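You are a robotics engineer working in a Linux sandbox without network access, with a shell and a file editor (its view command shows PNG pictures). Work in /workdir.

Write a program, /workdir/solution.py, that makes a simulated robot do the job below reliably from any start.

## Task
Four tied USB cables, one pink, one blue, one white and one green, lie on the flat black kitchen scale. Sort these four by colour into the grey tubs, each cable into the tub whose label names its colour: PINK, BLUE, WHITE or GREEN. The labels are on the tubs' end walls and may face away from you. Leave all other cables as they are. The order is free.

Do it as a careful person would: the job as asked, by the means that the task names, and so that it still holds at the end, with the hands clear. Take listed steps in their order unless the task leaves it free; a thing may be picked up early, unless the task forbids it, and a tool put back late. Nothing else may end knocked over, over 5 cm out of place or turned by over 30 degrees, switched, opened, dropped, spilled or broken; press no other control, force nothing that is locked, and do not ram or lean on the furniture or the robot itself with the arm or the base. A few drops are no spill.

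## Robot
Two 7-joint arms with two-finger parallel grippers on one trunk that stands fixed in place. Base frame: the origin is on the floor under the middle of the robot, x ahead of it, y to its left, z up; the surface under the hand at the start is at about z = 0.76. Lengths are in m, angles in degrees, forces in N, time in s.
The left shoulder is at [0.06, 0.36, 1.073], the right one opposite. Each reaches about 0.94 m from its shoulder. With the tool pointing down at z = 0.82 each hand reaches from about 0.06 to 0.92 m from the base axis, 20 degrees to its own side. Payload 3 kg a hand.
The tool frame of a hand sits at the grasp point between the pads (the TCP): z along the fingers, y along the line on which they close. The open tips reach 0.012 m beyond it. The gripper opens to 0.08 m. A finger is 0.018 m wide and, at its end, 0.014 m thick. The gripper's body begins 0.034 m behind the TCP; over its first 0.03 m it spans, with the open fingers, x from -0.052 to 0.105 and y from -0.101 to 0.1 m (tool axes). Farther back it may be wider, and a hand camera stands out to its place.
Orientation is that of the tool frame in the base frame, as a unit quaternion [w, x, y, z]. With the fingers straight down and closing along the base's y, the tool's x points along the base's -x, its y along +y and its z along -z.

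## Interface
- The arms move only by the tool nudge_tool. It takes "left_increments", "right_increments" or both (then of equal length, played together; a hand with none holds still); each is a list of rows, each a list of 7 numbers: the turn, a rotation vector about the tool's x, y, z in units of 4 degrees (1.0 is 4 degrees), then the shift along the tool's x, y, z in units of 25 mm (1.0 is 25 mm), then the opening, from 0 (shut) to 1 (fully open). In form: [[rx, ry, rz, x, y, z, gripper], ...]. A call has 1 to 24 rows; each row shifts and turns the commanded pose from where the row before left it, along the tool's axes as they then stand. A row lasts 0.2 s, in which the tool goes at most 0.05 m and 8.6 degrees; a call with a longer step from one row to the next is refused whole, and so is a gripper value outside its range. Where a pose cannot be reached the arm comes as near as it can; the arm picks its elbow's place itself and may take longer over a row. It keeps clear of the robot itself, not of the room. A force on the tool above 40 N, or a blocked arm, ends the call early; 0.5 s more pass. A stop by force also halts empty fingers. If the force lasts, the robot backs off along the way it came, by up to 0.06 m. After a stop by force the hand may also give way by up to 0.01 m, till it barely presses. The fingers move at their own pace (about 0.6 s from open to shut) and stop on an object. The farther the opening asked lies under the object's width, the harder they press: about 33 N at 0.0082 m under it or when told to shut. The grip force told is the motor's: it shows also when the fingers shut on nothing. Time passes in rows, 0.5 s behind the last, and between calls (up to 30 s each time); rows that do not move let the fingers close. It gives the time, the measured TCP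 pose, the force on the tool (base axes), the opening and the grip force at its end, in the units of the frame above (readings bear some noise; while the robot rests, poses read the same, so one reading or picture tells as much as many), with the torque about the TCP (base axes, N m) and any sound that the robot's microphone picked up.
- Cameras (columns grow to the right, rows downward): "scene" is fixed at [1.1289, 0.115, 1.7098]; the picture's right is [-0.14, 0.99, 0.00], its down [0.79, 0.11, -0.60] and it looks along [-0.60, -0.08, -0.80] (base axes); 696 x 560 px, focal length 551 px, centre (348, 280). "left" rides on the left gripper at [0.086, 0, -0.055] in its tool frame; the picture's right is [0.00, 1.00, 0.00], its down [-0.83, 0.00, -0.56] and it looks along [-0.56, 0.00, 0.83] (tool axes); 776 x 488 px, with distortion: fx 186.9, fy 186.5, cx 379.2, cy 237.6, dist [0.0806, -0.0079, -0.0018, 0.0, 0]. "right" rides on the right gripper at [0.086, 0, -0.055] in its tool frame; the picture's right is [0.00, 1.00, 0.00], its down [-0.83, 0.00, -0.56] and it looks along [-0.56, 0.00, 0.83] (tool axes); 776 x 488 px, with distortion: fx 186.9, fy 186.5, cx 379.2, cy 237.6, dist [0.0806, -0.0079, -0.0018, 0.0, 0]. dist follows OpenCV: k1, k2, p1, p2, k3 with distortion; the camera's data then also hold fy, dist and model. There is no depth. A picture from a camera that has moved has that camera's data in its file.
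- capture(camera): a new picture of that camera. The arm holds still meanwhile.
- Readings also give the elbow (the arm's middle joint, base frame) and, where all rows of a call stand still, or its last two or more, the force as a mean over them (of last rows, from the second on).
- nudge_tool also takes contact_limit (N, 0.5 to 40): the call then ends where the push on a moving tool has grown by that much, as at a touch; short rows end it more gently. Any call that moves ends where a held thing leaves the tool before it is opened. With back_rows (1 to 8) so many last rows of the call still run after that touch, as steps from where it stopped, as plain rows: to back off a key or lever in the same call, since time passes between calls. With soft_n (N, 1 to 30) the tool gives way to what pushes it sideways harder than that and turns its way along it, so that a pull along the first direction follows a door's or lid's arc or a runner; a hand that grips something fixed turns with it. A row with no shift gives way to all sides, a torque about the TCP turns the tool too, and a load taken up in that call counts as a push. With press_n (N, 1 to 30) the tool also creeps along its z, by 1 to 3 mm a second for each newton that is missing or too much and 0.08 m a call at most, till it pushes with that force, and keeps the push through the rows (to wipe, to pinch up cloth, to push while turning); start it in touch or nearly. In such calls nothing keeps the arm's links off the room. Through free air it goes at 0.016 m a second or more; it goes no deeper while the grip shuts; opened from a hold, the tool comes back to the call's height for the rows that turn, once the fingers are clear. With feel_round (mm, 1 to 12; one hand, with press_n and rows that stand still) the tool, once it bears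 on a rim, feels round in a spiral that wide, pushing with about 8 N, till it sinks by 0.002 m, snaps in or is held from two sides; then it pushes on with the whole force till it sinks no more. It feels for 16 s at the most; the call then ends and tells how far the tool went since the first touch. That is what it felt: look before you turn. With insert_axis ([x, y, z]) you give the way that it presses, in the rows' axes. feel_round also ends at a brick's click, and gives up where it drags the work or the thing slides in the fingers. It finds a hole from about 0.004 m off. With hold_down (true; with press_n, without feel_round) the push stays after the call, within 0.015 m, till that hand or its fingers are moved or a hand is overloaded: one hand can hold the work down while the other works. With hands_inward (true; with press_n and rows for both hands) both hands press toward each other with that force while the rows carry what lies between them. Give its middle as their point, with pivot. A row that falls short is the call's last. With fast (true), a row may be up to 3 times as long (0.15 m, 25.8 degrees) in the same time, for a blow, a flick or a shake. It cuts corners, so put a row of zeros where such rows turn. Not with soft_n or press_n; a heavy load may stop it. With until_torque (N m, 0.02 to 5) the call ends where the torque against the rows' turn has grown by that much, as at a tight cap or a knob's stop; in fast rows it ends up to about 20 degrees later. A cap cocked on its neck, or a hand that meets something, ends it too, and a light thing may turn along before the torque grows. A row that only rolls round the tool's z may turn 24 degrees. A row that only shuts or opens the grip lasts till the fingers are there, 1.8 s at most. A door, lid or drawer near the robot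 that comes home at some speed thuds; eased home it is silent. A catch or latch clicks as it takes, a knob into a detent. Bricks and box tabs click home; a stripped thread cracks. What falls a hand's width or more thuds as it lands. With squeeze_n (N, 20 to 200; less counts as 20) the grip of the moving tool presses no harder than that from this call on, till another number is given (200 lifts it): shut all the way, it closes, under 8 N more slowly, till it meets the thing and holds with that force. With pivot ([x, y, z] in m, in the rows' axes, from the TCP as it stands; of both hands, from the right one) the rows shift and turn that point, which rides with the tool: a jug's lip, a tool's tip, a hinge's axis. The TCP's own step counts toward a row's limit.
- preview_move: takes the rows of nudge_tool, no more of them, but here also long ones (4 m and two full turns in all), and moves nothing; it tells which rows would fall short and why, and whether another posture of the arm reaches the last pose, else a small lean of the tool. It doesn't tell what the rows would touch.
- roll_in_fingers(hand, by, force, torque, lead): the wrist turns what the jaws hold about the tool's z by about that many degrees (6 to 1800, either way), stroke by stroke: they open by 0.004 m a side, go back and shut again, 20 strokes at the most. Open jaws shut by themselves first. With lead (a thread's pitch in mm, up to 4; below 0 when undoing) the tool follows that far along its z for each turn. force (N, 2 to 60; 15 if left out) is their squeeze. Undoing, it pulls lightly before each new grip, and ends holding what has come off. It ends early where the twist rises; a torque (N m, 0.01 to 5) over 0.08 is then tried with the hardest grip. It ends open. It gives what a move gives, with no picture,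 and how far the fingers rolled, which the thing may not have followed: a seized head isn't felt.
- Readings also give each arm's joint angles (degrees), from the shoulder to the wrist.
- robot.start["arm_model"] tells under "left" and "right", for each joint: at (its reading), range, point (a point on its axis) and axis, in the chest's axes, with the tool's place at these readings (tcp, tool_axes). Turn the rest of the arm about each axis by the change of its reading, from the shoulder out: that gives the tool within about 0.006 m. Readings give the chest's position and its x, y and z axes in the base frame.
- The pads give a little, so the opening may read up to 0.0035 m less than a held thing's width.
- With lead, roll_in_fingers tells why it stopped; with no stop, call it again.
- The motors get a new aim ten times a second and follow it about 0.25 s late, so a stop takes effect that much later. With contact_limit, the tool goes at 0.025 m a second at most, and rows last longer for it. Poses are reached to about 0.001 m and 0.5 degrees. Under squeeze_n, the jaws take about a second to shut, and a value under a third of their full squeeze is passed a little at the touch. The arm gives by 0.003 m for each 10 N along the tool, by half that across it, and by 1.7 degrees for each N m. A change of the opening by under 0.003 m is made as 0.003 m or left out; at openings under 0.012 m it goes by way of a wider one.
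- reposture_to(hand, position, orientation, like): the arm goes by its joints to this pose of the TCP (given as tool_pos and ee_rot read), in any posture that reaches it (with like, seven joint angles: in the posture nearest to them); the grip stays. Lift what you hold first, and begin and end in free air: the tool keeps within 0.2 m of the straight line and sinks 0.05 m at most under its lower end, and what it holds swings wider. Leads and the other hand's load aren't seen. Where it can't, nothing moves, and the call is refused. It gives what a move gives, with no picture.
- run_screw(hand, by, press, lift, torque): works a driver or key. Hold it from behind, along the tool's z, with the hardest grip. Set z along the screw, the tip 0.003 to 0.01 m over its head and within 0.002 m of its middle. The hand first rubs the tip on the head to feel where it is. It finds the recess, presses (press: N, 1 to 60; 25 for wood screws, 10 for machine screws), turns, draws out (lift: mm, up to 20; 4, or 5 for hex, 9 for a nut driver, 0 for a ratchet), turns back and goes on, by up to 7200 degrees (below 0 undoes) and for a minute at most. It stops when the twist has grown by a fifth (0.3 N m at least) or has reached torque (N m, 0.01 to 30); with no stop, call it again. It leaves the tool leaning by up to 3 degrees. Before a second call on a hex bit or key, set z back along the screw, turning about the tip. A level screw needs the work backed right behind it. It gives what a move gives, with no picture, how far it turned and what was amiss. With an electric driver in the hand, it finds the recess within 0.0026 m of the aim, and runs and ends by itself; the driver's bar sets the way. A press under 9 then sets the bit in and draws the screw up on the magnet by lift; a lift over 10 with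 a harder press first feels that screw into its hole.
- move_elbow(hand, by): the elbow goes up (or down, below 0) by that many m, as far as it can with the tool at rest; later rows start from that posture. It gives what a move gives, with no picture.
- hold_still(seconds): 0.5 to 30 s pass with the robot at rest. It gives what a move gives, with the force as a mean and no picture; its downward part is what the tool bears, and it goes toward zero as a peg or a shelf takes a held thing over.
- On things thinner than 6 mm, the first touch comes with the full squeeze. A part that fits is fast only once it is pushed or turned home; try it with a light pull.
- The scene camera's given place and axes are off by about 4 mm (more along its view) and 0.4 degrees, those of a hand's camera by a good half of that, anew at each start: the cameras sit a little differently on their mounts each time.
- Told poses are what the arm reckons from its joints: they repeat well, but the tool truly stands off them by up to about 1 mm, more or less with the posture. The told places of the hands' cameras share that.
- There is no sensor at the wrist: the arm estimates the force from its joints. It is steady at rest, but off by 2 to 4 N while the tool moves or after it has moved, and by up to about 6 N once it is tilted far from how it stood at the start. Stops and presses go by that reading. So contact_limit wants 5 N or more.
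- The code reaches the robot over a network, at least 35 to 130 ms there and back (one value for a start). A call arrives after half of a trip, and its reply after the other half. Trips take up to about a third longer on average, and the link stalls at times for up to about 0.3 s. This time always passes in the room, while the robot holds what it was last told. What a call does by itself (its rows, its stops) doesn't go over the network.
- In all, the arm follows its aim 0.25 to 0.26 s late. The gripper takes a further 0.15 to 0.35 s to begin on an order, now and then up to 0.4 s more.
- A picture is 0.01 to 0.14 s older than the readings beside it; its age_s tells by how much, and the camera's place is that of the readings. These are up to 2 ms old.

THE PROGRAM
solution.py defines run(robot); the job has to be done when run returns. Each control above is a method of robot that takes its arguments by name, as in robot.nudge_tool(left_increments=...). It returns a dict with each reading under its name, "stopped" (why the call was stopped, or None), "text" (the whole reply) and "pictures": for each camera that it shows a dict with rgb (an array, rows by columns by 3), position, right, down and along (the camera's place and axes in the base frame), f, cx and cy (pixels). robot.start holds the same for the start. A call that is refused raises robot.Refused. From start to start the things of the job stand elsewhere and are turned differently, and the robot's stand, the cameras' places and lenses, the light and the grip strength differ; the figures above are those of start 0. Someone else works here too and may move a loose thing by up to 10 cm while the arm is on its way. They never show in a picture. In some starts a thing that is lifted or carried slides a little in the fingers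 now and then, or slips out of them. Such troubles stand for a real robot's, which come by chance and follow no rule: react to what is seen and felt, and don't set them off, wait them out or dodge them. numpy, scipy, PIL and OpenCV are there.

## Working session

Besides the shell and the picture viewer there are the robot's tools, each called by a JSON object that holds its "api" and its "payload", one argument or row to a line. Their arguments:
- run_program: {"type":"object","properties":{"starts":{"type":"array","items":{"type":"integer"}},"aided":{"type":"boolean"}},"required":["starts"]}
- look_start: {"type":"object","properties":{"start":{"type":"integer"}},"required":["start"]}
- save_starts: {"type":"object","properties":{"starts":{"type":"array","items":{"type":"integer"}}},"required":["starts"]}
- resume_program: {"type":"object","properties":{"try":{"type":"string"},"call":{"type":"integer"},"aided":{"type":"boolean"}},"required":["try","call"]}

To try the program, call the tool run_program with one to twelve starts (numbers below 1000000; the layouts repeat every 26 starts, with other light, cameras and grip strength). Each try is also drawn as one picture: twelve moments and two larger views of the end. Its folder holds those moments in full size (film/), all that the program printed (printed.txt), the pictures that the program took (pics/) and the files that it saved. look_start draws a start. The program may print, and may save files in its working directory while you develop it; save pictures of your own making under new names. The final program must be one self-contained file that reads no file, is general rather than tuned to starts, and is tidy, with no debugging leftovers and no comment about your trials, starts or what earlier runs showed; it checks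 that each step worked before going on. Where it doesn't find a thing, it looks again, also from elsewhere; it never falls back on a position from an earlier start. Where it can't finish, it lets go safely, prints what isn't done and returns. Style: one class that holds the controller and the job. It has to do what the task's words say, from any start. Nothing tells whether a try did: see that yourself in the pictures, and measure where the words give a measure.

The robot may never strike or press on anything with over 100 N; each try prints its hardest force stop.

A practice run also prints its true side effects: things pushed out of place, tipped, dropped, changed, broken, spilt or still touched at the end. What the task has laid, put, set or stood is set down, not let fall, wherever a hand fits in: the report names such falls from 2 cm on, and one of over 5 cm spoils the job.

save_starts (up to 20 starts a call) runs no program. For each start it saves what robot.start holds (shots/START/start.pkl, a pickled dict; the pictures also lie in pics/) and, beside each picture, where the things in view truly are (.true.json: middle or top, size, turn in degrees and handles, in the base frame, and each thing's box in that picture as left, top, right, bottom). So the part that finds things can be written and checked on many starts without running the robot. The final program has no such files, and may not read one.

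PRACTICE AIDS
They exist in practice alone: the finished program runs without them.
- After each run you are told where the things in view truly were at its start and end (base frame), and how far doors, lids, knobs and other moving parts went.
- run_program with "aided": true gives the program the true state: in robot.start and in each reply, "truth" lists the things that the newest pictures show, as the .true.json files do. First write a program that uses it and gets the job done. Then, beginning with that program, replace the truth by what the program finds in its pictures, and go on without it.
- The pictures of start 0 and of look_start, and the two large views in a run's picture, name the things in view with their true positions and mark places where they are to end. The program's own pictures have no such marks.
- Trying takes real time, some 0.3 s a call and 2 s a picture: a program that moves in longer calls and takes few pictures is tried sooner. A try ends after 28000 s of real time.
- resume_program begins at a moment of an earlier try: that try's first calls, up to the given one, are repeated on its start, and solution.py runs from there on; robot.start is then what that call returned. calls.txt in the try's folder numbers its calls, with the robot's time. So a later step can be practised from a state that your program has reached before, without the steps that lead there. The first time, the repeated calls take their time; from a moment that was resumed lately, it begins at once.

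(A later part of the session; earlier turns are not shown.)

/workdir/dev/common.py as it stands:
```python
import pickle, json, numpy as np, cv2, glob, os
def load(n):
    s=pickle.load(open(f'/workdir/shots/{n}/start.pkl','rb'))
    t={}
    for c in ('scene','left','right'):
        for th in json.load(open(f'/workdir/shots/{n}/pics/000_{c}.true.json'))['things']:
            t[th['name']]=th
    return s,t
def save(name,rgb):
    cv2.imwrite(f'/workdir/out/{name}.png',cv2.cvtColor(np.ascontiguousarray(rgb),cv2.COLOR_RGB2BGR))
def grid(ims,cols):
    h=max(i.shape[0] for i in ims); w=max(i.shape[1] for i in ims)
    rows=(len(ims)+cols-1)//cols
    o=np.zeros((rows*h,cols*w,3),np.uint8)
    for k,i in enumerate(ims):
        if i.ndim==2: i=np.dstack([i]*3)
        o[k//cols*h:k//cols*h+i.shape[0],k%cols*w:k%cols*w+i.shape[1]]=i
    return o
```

```bash
cd /workdir/dev; python3 -c "
from common import *
ims=[]
for n in range(26):
    s,t=load(n)
    P=s['pictures'];c=P['scene']
    if n>=18:
      print(n,'cam',c['position'],c['along'],c['f'])
      for k,v in t.items():
        if 'tub' in k or 'cable' in k or k=='kitchen scale': print('    ',k,v['centre'],v.get('yaw'))
    im=c['rgb'].copy(); cv2.putText(im,str(n),(10,30),0,1,(255,0,0),2); ims.append(im)
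for k in range(0,26,6): save(f'scenes{k}',grid(ims[k:k+6],3))
names={}
for n in range(26):
    s,t=load(n)
    for k,v in t.items(): names.setdefault(k,[]).append(v)
for k,v in names.items():
    C=np.array([x['centre'] for x in v]); print(k,len(v),C.min(0),C.max(0),v[0].get('size'),v[0].get('foot_top_z'))
"
```

```text
18 cam [ 0.0118 -0.7363  1.4498] [ 0.572   0.6232 -0.5333] 708.7
     pink tied USB cable [0.495, -0.049, 0.786] -90.0
     tub marked PINK [0.644, 0.307, 0.782] -97.0
     blue tied USB cable [0.55, -0.05, 0.785] -90.0
     tub marked BLUE [0.577, 0.126, 0.782] -71.0
     white tied USB cable [0.606, -0.049, 0.785] -90.0
     tub marked WHITE [0.6, -0.23, 0.782] -90.0
     green tied USB cable [0.661, -0.05, 0.785] -90.0
     tub marked GREEN [0.639, -0.395, 0.782] -148.0
     kitchen scale [0.58, -0.05, 0.769] -90.0
     green untied USB cable [0.789, -0.05, 0.764] None
19 cam [ 1.078  -0.1508  1.721 ] [-0.4771  0.18   -0.8602] 628.3
     pink tied USB cable [0.545, 0.051, 0.786] -90.0
     tub marked PINK [0.628, 0.407, 0.782] 179.0
     blue tied USB cable [0.6, 0.05, 0.785] -90.0
     tub marked BLUE [0.666, 0.22, 0.782] -87.0
     white tied USB cable [0.656, 0.051, 0.785] -90.0
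     tub marked WHITE [0.696, -0.116, 0.782] 84.0
     green tied USB cable [0.724, 0.069, 0.785] -88.0
     tub marked GREEN [0.705, -0.272, 0.782] -108.0
     kitchen scale [0.63, 0.05, 0.769] -90.0
20 cam [ 1.0685 -0.3265  1.7233] [-0.4624  0.2433 -0.8526] 611.7
     pink tied USB cable [0.545, -0.049, 0.786] -90.0
     tub marked PINK [0.625, 0.356, 0.782] -9.0
     blue tied USB cable [0.6, -0.05, 0.785] -90.0
     tub marked BLUE [0.63, 0.173, 0.782] 8.0
     white tied USB cable [0.656, -0.049, 0.785] -90.0
     tub marked WHITE [0.625, -0.229, 0.782] 117.0
     green tied USB cable [0.711, -0.05, 0.785] -90.0
     tub marked GREEN [0.665, -0.411, 0.782] -72.0
     kitchen scale [0.63, -0.05, 0.769] -90.0
     green untied USB cable [0.839, -0.05, 0.764] None
21 cam [0.7593 0.7298 1.5823] [-0.3267 -0.6068 -0.7246] 537.1
     pink tied USB cable [0.495, 0.051, 0.786] -90.0
     tub marked PINK [0.58, 0.44, 0.782] 5.0
     blue tied USB cable [0.55, 0.05, 0.785] -90.0
     tub marked BLUE [0.607, 0.274, 0.782] 89.0
     white tied USB cable [0.606, 0.051, 0.785] -90.0
     tub marked WHITE [0.6, -0.13, 0.782] -90.0
     green tied USB cable [0.661, 0.051, 0.785] -90.0
     tub marked GREEN [0.583, -0.296, 0.782] 5.0
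     kitchen scale [0.58, 0.05, 0.769] -90.0
     green untied USB cable [0.789, 0.05, 0.764] None
22 cam [1.185  0.2055 1.5892] [-0.6605 -0.1971 -0.7245] 636.8
     pink tied USB cable [0.545, -0.03, 0.787] -87.0
     tub marked PINK [0.642, 0.345, 0.782] -50.0
     blue tied USB cable [0.6, 0.0, 0.785] -90.0
     tub marked BLUE [0.65, 0.18, 0.782] -90.0
     white tied USB cable [0.656, 0.001, 0.785] -90.0
     tub marked WHITE [0.692, -0.183, 0.782] -83.0
     green tied USB cable [0.711, 0.0, 0.785] -90.0
     tub marked GREEN [0.634, -0.322, 0.782] 100.0
     kitchen scale [0.63, 0.0, 0.769] -90.0
     green untied USB cable [0.839, 0.0, 0.764] None
23 cam [ 0.9495 -0.667   1.4524] [-0.467   0.6188 -0.6317] 541.1
     pink tied USB cable [0.495, 0.001, 0.786] -90.0
     tub marked PINK [0.64, 0.424, 0.782] -41.0
     blue tied USB cable [0.55, 0.0, 0.785] -90.0
     tub marked BLUE [0.6, 0.18, 0.782] -90.0
     white tied USB cable [0.606, 0.001, 0.785] -90.0
     tub marked WHITE [0.6, -0.18, 0.782] -90.0
     green tied USB cable [0.661, 0.0, 0.785] -90.0
     tub marked GREEN [0.612, -0.341, 0.782] 112.0
     kitchen scale [0.58, 0.0, 0.769] -90.0
24 cam [1.0993 0.2294 1.7253] [-0.5413 -0.2001 -0.8167] 601.6
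     pink tied USB cable [0.545, 0.001, 0.786] -90.0
     tub marked PINK [0.679, 0.405, 0.782] -123.0
     blue tied USB cable [0.6, 0.0, 0.785] -90.0
     tub marked BLUE [0.662, 0.204, 0.782] -9.0
     white tied USB cable [0.656, 0.001, 0.785] -90.0
     tub marked WHITE [0.626, -0.179, 0.782] -116.0
     green tied USB cable [0.711, 0.001, 0.785] -90.0
     tub marked GREEN [0.639, -0.36, 0.782] 70.0
     kitchen scale [0.63, 0.0, 0.769] -90.0
25 cam [0.1375 1.0906 1.7159] [ 0.2577 -0.7239 -0.6399] 769.3
     pink tied USB cable [0.487, -0.019, 0.786] -86.0
     tub marked PINK [0.604, 0.42, 0.782] 65.0
     blue tied USB cable [0.55, 0.0, 0.785] -90.0
     tub marked BLUE [0.583, 0.183, 0.782] -65.0
     white tied USB cable [0.606, 0.001, 0.785] -90.0
     tub marked WHITE [0.63, -0.161, 0.782] -90.0
     green tied USB cable [0.661, 0.0, 0.785] -90.0
     tub marked GREEN [0.628, -0.327, 0.782] -62.0
     kitchen scale [0.58, 0.0, 0.769] -90.0
pink tied USB cable 26 [ 0.487 -0.049  0.785] [0.595 0.068 0.787] [0.117, 0.038, 0.013] [0.778, 0.794]
tub marked PINK 26 [0.574 0.262 0.782] [0.735 0.44  0.782] [0.105, 0.15, 0.045] [0.76, 0.805]
blue tied USB cable 26 [ 0.55  -0.05   0.785] [0.65  0.05  0.785] [0.118, 0.037, 0.013] [0.778, 0.791]
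tub marked BLUE 26 [0.574 0.107 0.782] [0.73  0.274 0.782] [0.105, 0.15, 0.045] [0.76, 0.805]
white tied USB cable 26 [ 0.606 -0.049  0.785] [0.706 0.051 0.785] [0.116, 0.038, 0.013] [0.778, 0.791]
tub marked WHITE 26 [ 0.574 -0.24   0.782] [ 0.74  -0.116  0.782] [0.105, 0.15, 0.045] [0.76, 0.805]
green tied USB cable 26 [ 0.661 -0.072  0.785] [0.761 0.069 0.785] [0.118, 0.04, 0.013] [0.778, 0.791]
tub marked GREEN 26 [ 0.567 -0.419  0.782] [ 0.739 -0.272  0.782] [0.105, 0.15, 0.045] [0.76, 0.805]
kitchen scale tare button 26 [ 0.494 -0.105  0.779] [ 0.594 -0.005  0.779] None None
kitchen scale 26 [ 0.58  -0.05   0.769] [0.68  0.05  0.769] [0.17, 0.22, 0.018] [0.76, 0.778]
copper wool tip cleaner 18 [0.77  0.143 0.776] [0.87  0.243 0.776] [0.094, 0.094, 0.032] [0.76, 0.792]
holder jaw 14 [0.804 0.217 0.776] [0.904 0.318 0.776] None None
circuit board holder 12 [0.805 0.217 0.769] [0.905 0.317 0.769] [0.062, 0.115, 0.018] [0.76, 0.778]
lamp shade 6 [0.975 0.238 0.984] [1.025 0.289 0.984] None None
rosin dish 7 [0.811 0.273 0.763] [0.862 0.323 0.763] [0.024, 0.024, 0.006] [0.76, 0.766]
green wide USB plug 9 [ 0.741 -0.005  0.763] [0.841 0.095 0.763] [0.032, 0.015, 0.007] [0.76, 0.767]
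green small USB plug 16 [ 0.737 -0.084  0.764] [0.837 0.016 0.764] [0.025, 0.01, 0.006] [0.759, 0.768]
glass dipping dish 14 [ 0.8   -0.185  0.77 ] [ 0.85  -0.085  0.77 ] [0.066, 0.063, 0.02] [0.76, 0.78]
soldering iron cord 8 [ 0.845 -0.319  0.768] [ 0.895 -0.219  0.768] None None
loose orange rubber ring 6 [ 0.807 -0.126  0.761] [ 0.857 -0.025  0.761] None None
green untied USB cable 4 [ 0.789 -0.05   0.764] [0.839 0.05  0.764] None None
blue small USB plug 2 [ 0.854 -0.125  0.764] [ 0.854 -0.025  0.764] [0.025, 0.01, 0.006] [0.759, 0.768]
```

View /workdir/out/scenes0.png

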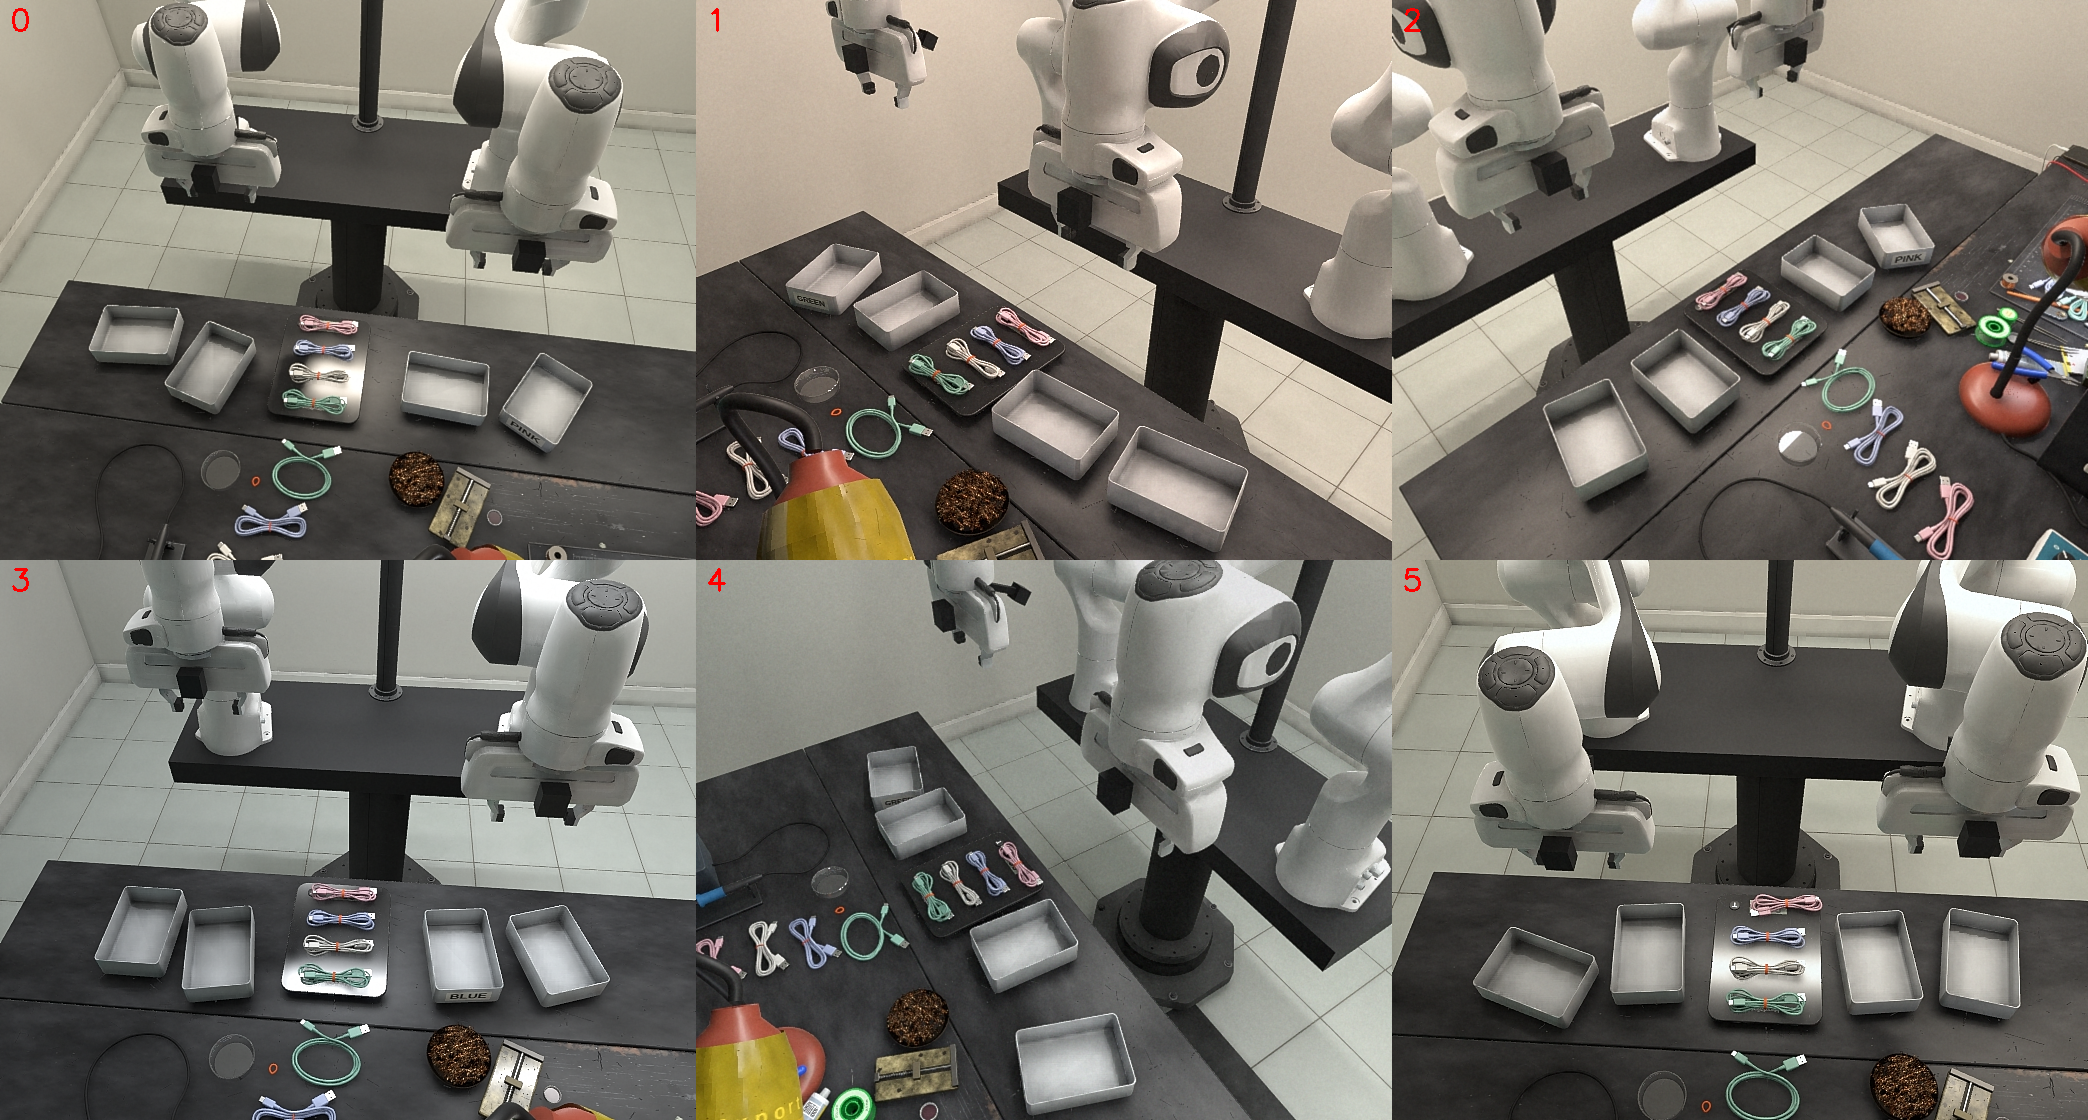

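View /workdir/out/scenes6.png

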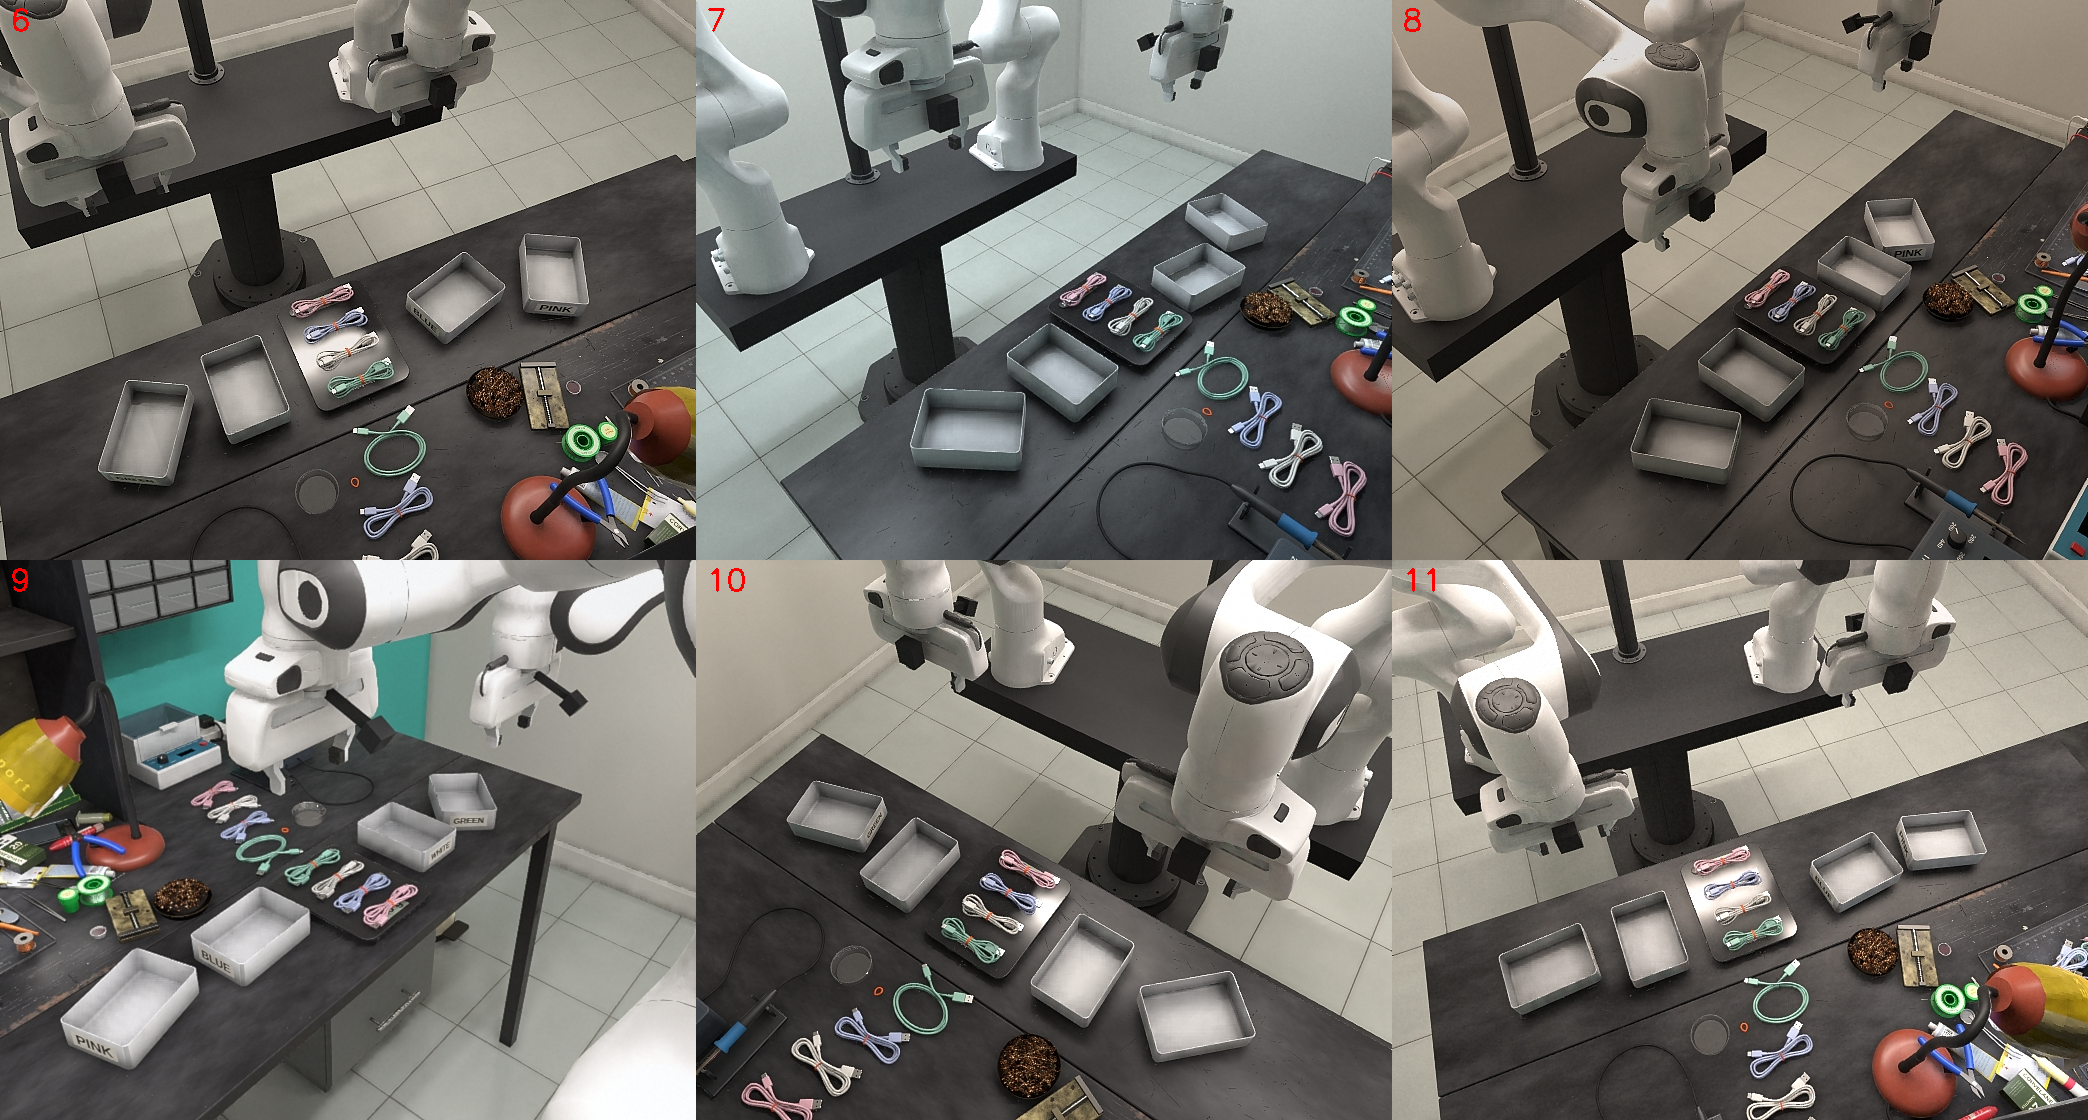

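View /workdir/out/scenes18.png

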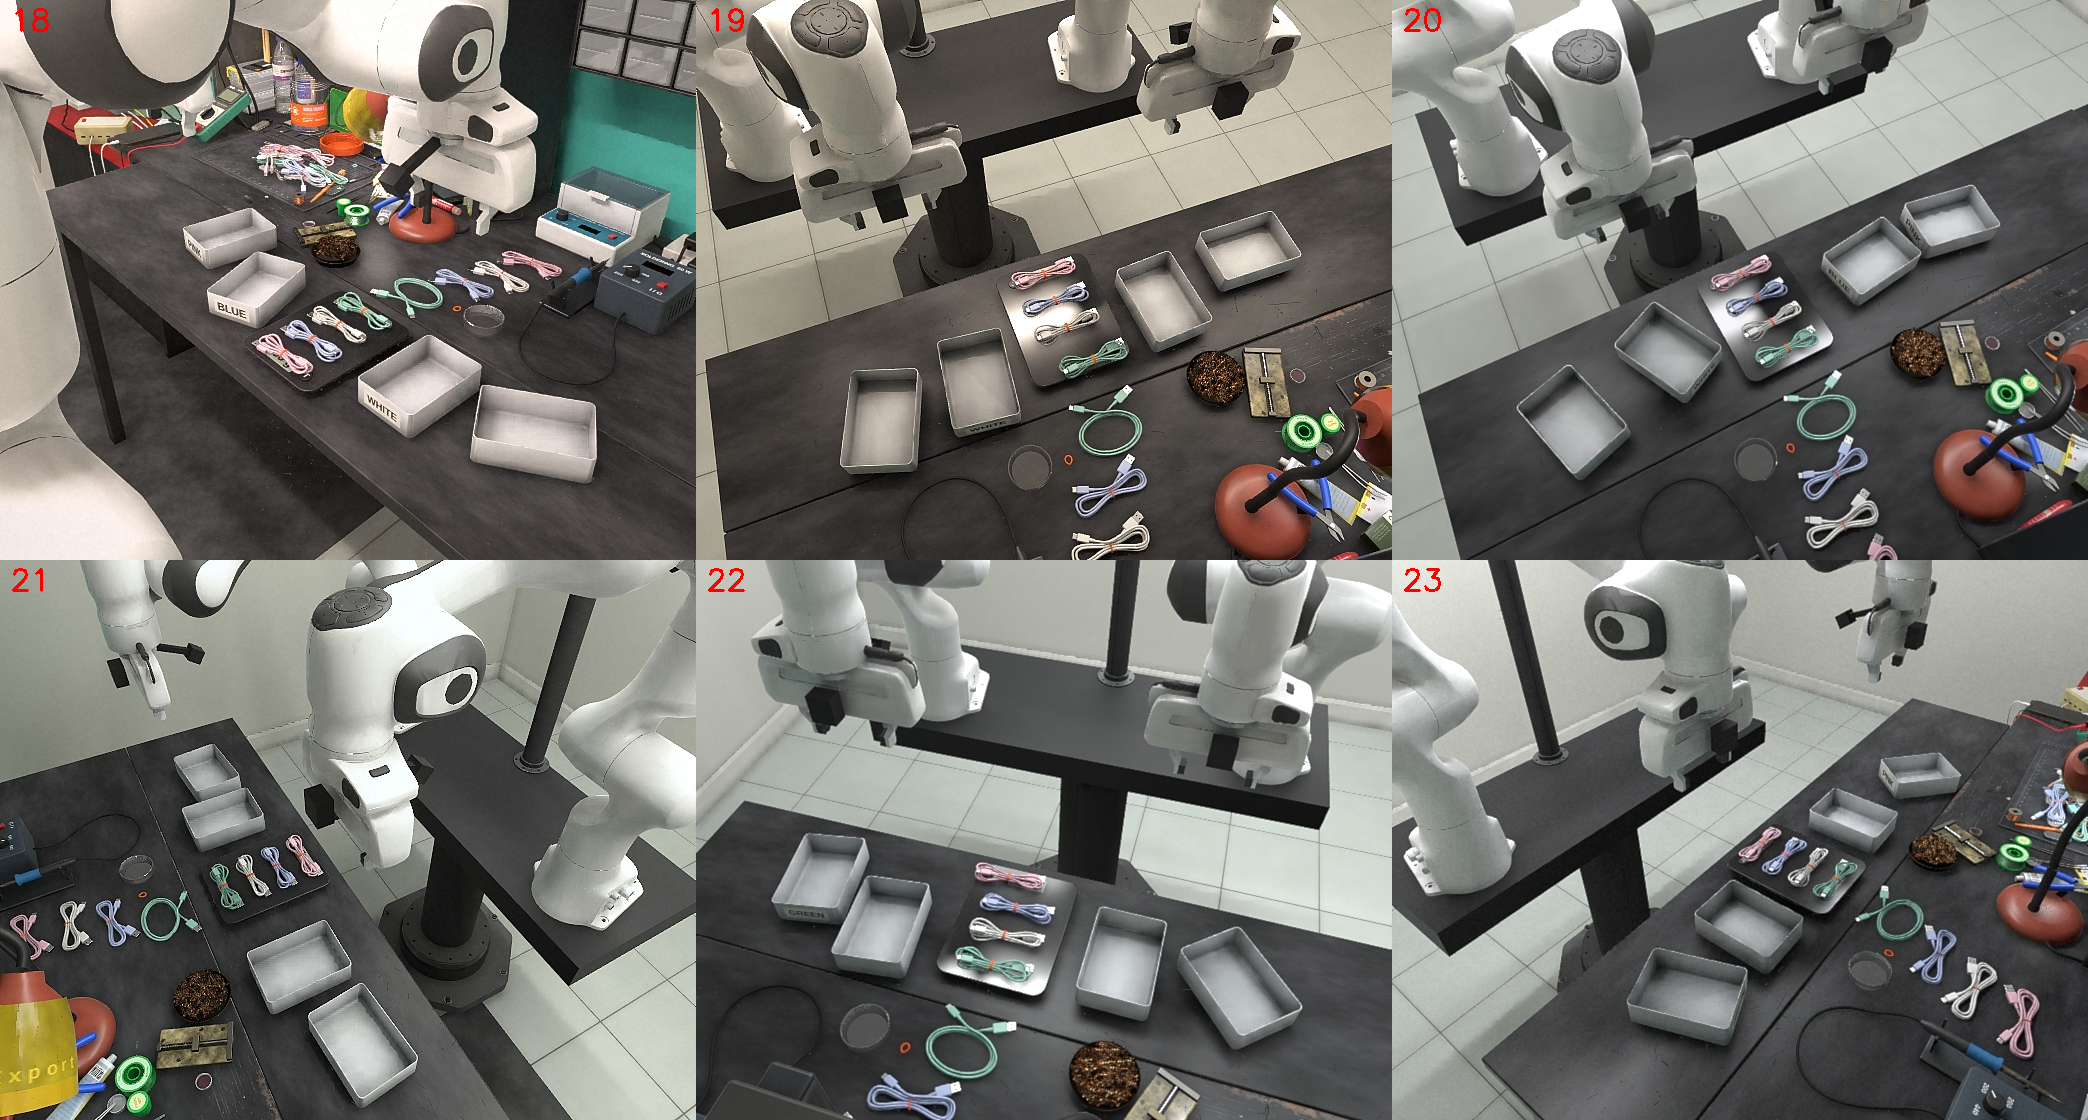

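```bash
cd /workdir/dev; python3 -c "
from common import *
s,t=load(0); P=s['pictures']
a=cv2.resize(P['left']['rgb'][60:260,120:520],None,fx=4,fy=4,interpolation=cv2.INTER_CUBIC)
s,t=load(18); P=s['pictures']
b=cv2.resize(P['scene']['rgb'][240:440,180:580],None,fx=4,fy=4,interpolation=cv2.INTER_CUBIC)
save('z',grid([a,b],1))
"
cat > /workdir/solution.py <<'E'
import numpy as np, pickle
from scipy.spatial.transform import Rotation as Rot

def down(yaw):
    return Rot.from_euler('z', yaw, degrees=True) * Rot.from_quat([0, 1, 0, 0])

class J:
    def __init__(s, robot):
        s.r = robot; s.last = robot.start; s.grip = {'left': 1.0, 'right': 1.0}; s.n = 0
        s.truth = {t['name']: t for t in robot.start['truth']} if isinstance(robot.start.get('truth'), list) else robot.start.get('truth')
    def pose(s, h):
        q = s.last[h + '_ee_rot']
        return np.array(s.last[h + '_tool_pos']), Rot.from_quat([q[1], q[2], q[3], q[0]])
    def move(s, h, p, R, grip=None, step=0.04, **kw):
        if grip is not None: s.grip[h] = grip
        p0, R0 = s.pose(h)
        rv = (R0.inv() * R).as_rotvec(degrees=True)
        n = max(1, int(np.ceil(max(np.linalg.norm(p - p0) / step, np.linalg.norm(rv) / 8))))
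        rows = []
        for i in range(n):
            Ri = R0 * Rot.from_rotvec(rv * i / n, degrees=True)
            rows.append([*(rv / n / 4), *(Ri.inv().apply((p - p0) / n) / 0.025), s.grip[h]])
        for i in range(0, n, 24):
            s.last = s.r.nudge_tool(**{h + '_increments': [[float(x) for x in r] for r in rows[i:i + 24]]}, **kw)
        p1, R1 = s.pose(h)
        print(h, 'err', np.round((p1 - p) * 1000, 1), round(np.degrees((R1.inv() * R).magnitude()), 2), s.last['stopped'], s.last[h + '_joint angles'], s.last[h + '_opening'], s.last[h + '_contact_force'], 'pics', list(s.last.get('pictures', {})), 't', s.last['time_s'])
    def cap(s, c):
        r = s.r.capture(camera=c); return r

def run(robot):
    print(type(robot.start.get('truth')), robot.start.keys())
    j = J(robot); T = j.truth
    for col, h, yaw in (('pink', 'left', 90), ('green', 'right', -90), ('blue', 'left', -90), ('white', 'right', 90)):
        c = np.array(T[col + ' tied USB cable']['centre']); tub = T['tub marked ' + col.upper()]
        j.move(h, np.array([c[0], c[1], 0.92]), down(yaw), 0.5)
        print(j.last['text'])
        r = j.cap(h)
        if col == 'pink': print(r.keys(), r['text'])
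        j.move(h, np.array([c[0], c[1], 0.85]), down(yaw), 0.5); j.cap(h)
        j.move(h, np.array([c[0], c[1], 0.81]), down(yaw), 0.5); j.cap(h)
        j.move(h, np.array([c[0], c[1], 0.7925]), down(yaw), 0.5, contact_limit=8)
        j.move(h, j.pose(h)[0], down(yaw), 0.0)
        print(j.last['text'])
        j.cap(h)
        j.move(h, np.array([c[0], c[1], 0.85]), down(yaw)); j.cap(h)
        ty = (tub['yaw'] - yaw + 90) % 180 - 90 + yaw - 90
        ty = (ty - yaw + 90) % 180 - 90 + yaw
        tc = tub['centre']
        j.move(h, np.array([tc[0], tc[1], 0.85]), down(ty)); j.cap(h); j.cap('scene')
        j.move(h, np.array([tc[0], tc[1], 0.79]), down(ty))
        j.move(h, np.array([tc[0], tc[1], 0.772]), down(ty), contact_limit=6)
        print(j.last['text'])
        j.move(h, j.pose(h)[0], down(ty), 0.5)
        j.move(h, np.array([tc[0], tc[1], 0.9]), down(ty)); j.cap(h)
        j.move(h, np.array([0.55, 0.3 if h == 'left' else -0.3, 1.0]), down(0))
E
```

```text
(no output)
```

View /workdir/out/z.png

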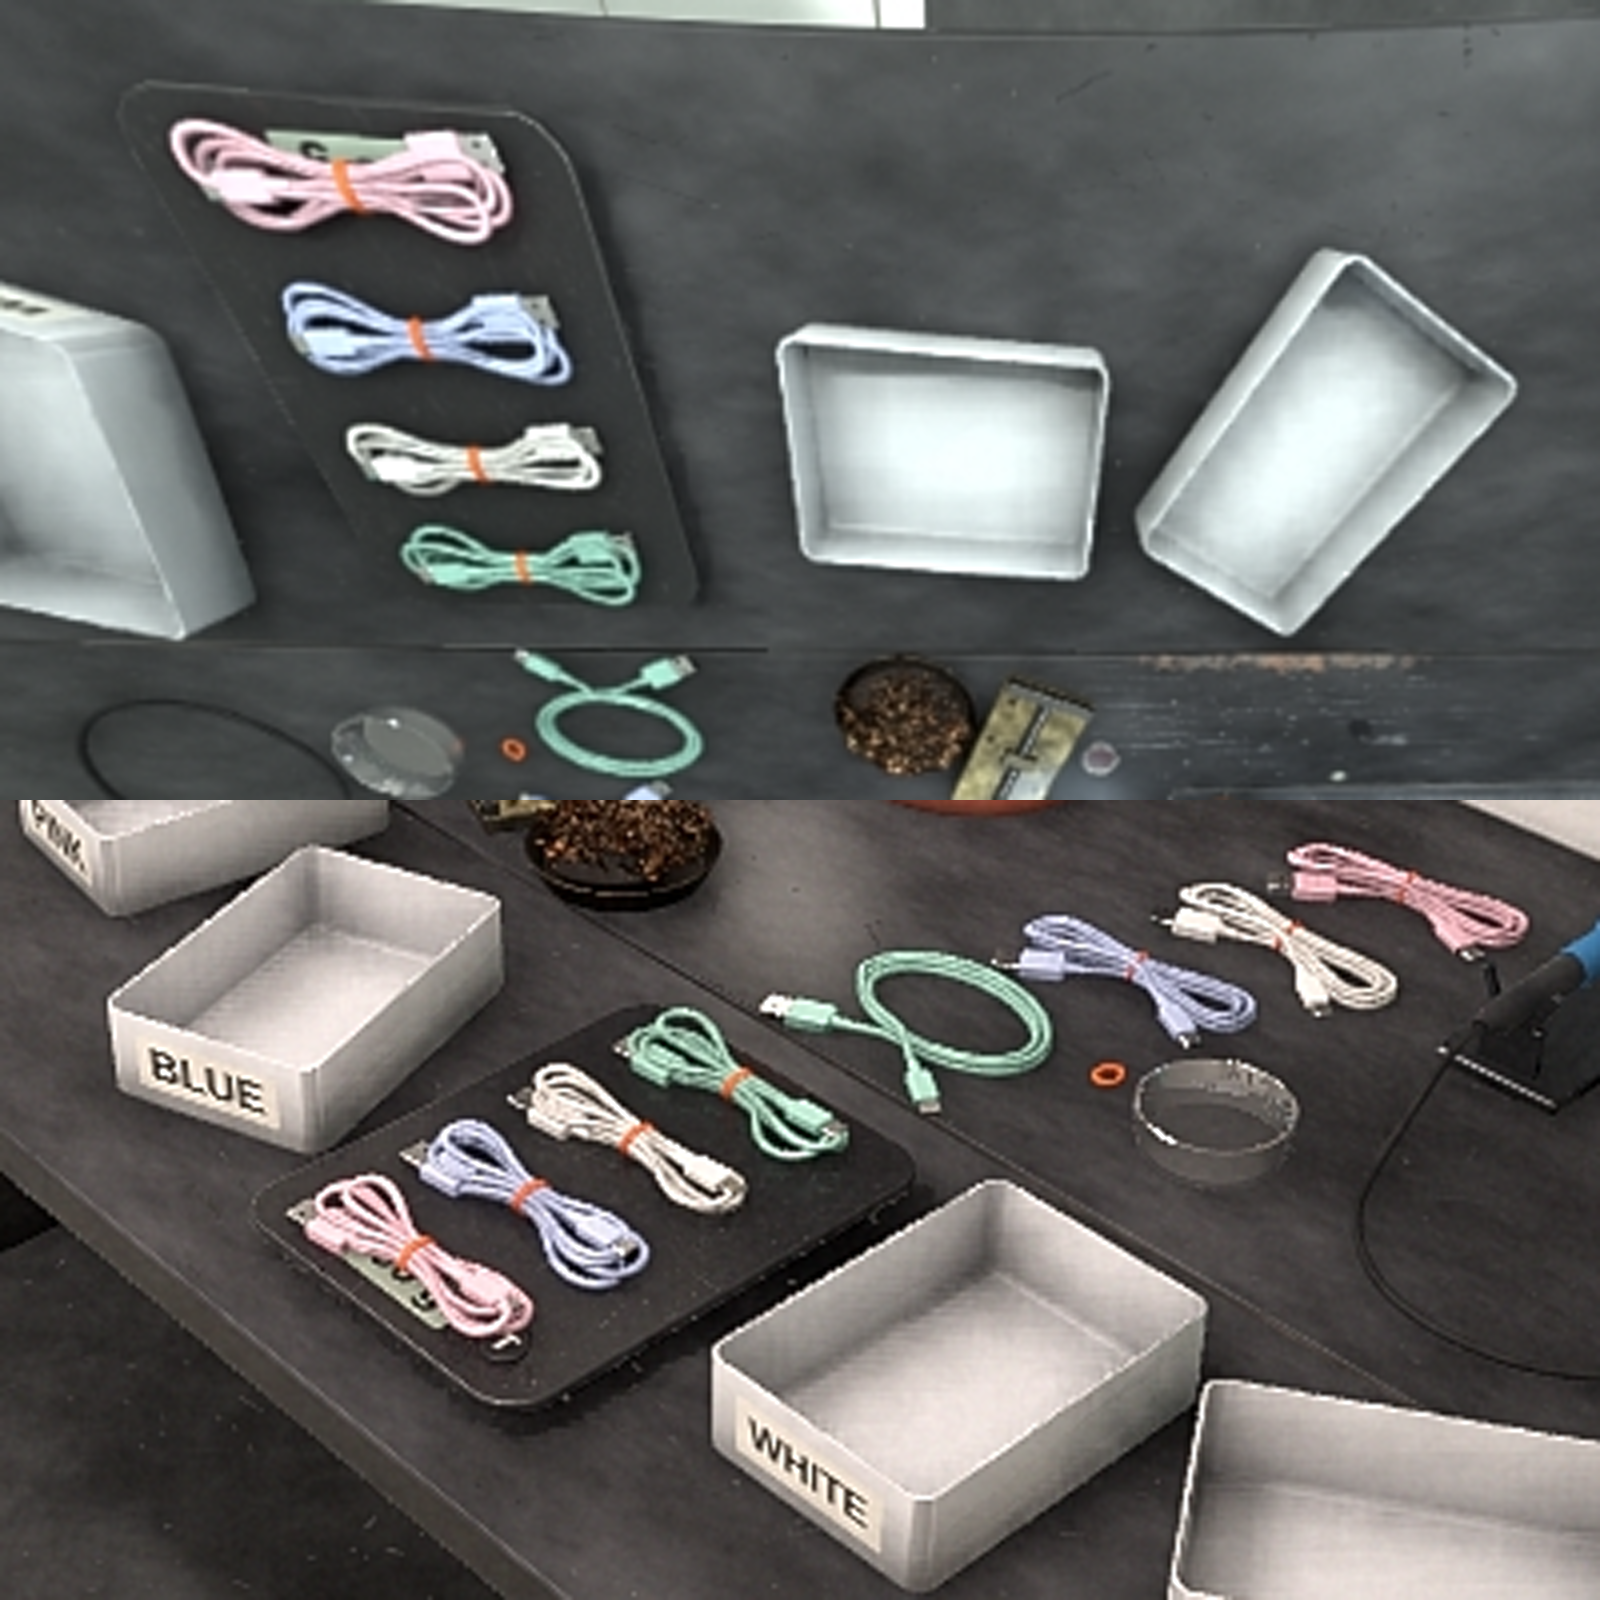

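{"api": "run_program", "payload": {
  "starts": [0],
  "aided": true
}}

```text
start 0: the program ran to its end; ended at 83 s after 80 calls; force stops 0; side effects: none; picture: runs/003_start0/film.png
truly, at the start (base frame, m): pink tied USB cable middle [0.545, 0.001, 0.786], turned -90.0 degrees; tub marked PINK middle [0.652, 0.415, 0.782], turned 59.0 degrees; blue tied USB cable middle [0.6, 0.0, 0.785], turned -90.0 degrees; tub marked BLUE middle [0.65, 0.234, 0.782], turned 176.0 degrees; white tied USB cable middle [0.656, 0.001, 0.785], turned -90.0 degrees; tub marked WHITE middle [0.665, -0.202, 0.782], turned -106.0 degrees; green tied USB cable middle [0.711, 0.0, 0.785], turned -90.0 degrees; tub marked GREEN middle [0.617, -0.366, 0.782], turned 5.0 degrees; kitchen scale tare button middle [0.544, -0.055, 0.779], slid to -0.0 (shut 0.0, open 0.002); kitchen scale middle [0.63, 0.0, 0.769], turned -90.0 degrees; copper wool tip cleaner middle [0.82, 0.193, 0.776], turned -90.0 degrees; holder jaw middle [0.854, 0.267, 0.776], slid to -0.0 (shut 0.0, open 0.03); circuit board holder middle [0.855, 0.267, 0.769], turned -112.0 degrees; lamp shade middle [1.025, 0.288, 0.984], turned to -0.0 degrees (shut -25.0, open 35.0); rosin dish middle [0.862, 0.323, 0.763], turned -90.0 degrees
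truly, at the end (base frame, m): pink tied USB cable middle [0.646, 0.405, 0.771], turned -30.0 degrees; tub marked PINK middle [0.652, 0.415, 0.782], turned 59.0 degrees; blue tied USB cable middle [0.647, 0.235, 0.771], turned -94.0 degrees; tub marked BLUE middle [0.65, 0.234, 0.782], turned 176.0 degrees; white tied USB cable middle [0.664, -0.204, 0.771], turned -19.0 degrees; tub marked WHITE middle [0.665, -0.202, 0.782], turned -106.0 degrees; green tied USB cable middle [0.616, -0.365, 0.771], turned -83.0 degrees; tub marked GREEN middle [0.617, -0.366, 0.782], turned 5.0 degrees; kitchen scale tare button middle [0.544, -0.055, 0.779], slid to -0.0 (shut 0.0, open 0.002); copper wool tip cleaner middle [0.82, 0.193, 0.776], turned -90.0 degrees; holder jaw middle [0.854, 0.267, 0.776], slid to -0.0 (shut 0.0, open 0.03); circuit board holder middle [0.855, 0.267, 0.769], turned -112.0 degrees; kitchen scale middle [0.63, 0.0, 0.769], turned -90.0 degrees; rosin dish middle [0.862, 0.323, 0.763], turned -90.0 degrees; glass dipping dish middle [0.85, -0.135, 0.77], turned -90.0 degrees; soldering iron cord middle [0.895, -0.269, 0.768]
truly, parts that move: kitchen scale tare button slides from 0 (shut) to 2 (open) mm: -0 at the start, -0 to -0 on the way, -0 at the end; holder jaw slides from 0 (shut) to 30 (open) mm: -0 at the start, -0 to -0 on the way, -0 at the end; lamp shade turns from -25 (shut) to 35 (open) degrees: -0 at the start, -0 to -0 on the way, -0 at the end
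0
left_joint angles: [51.9, -5.6, -44.7, 134.3, -4.9, 49.8, 10.2]
left_elbow: [0.1232, 0.3741, 1.3932]
right_tool_pos: [0.6559, 0.0003, 0.7912]
right_ee_rot: [0.002, -0.707, 0.707, 0.002]
right_contact_force: [0.2, 0.4, 1.0]
right_moment: [-0.01, 0.05, -0.02]
right_opening: 0.0181
right_grip_force: 32.9
right_joint angles: [23.6, 47.8, 8.8, 90.2, -9.3, 42.6, -53.6]
right_elbow: [0.3199, -0.233, 1.2251]
right joints allow a turn about the tool's z of: [200.0, -180.0]
chest position: [-0.0001, 0.0, 1.0729]
chest axes: [[1.0, 0.0, 0.0], [0.0, 1.0, 0.0], [0.0, 0.0, 1.0]]
right err [0.  0.1 0.4] 0.28 None [23.1, 41.9, 9.7, 90.9, -8.8, 48.3, -53.7] 0.0181 [0.4, 1.3, 0.3] pics [] t 70.4
right err [-0.5  0.7 -0.6] 0.27 None [-5.6, 32.6, 21.2, 110.2, -17.5, 40.2, -137.8] 0.0181 [1.1, 1.0, -0.7] pics [] t 73.0
right err [ 0.2 -0.9  0. ] 0.36 None [-3.9, 39.6, 18.7, 108.5, -20.7, 35.4, -136.3] 0.0181 [0.5, 1.0, -0.1] pics [] t 74.3
right err [0.3 0.1 5.4] 0.28 stopped in row 1 (right hand): the force on the tool changed by as much as was asked; the commanded pose now lies on the row's line, as far along as the tool got [-3.5, 41.2, 18.2, 107.9, -21.4, 34.3, -135.9] 0.0181 [1.1, 1.8, 1.0] pics [] t 75.8
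time_s: 75.8
left_tool_pos: [0.5504, 0.3001, 1.0007]
left_ee_rot: [-0.001, 0.003, 1.0, -0.001]
left_contact_force: [0.7, -0.7, -1.2]
left_moment: [0.23, -0.08, 0.11]
left_opening: 0.0402
left_grip_force: 0.0
left_joint angles: [51.9, -5.6, -44.6, 134.3, -4.9, 49.8, 10.2]
left_elbow: [0.1232, 0.3741, 1.3932]
right_tool_pos: [0.6653, -0.2019, 0.7774]
right_ee_rot: [0.0, 0.991, -0.137, -0.001]
right_contact_force: [1.1, 1.8, 1.0]
right_moment: [-0.11, -0.01, 0.04]
right_opening: 0.0181
right_grip_force: 33.0
right_joint angles: [-3.5, 41.2, 18.2, 107.9, -21.4, 34.3, -135.9]
right_elbow: [0.328, -0.3509, 1.259]
right joints allow a turn about the tool's z of: [300.0, -90.0]
chest position: [-0.0001, 0.0, 1.0729]
chest axes: [[1.0, 0.0, 0.0], [0.0, 1.0, 0.0], [0.0, 0.0, 1.0]]
stopped in row 1 (right hand): the force on the tool changed by as much as was asked; the commanded pose now lies on the row's line, as far along as the tool got
right err [0. 0. 0.] 0.24 None [-3.4, 41.2, 18.2, 107.9, -21.3, 34.3, -135.4] 0.04 [0.8, 1.8, 0.2] pics [] t 77.0
right err [-0.9 -0.6 -1. ] 0.49 None [-8.0, 27.3, 24.1, 110.5, -15.4, 44.9, -139.1] 0.04 [0.8, 1.1, 0.6] pics [] t 78.4
right err [1.  0.2 0.3] 0.43 None [-2.6, -4.0, 9.6, 134.5, 0.9, 49.3, 5.9] 0.04 [0.9, 0.4, 0.4] pics [] t 83.4
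```

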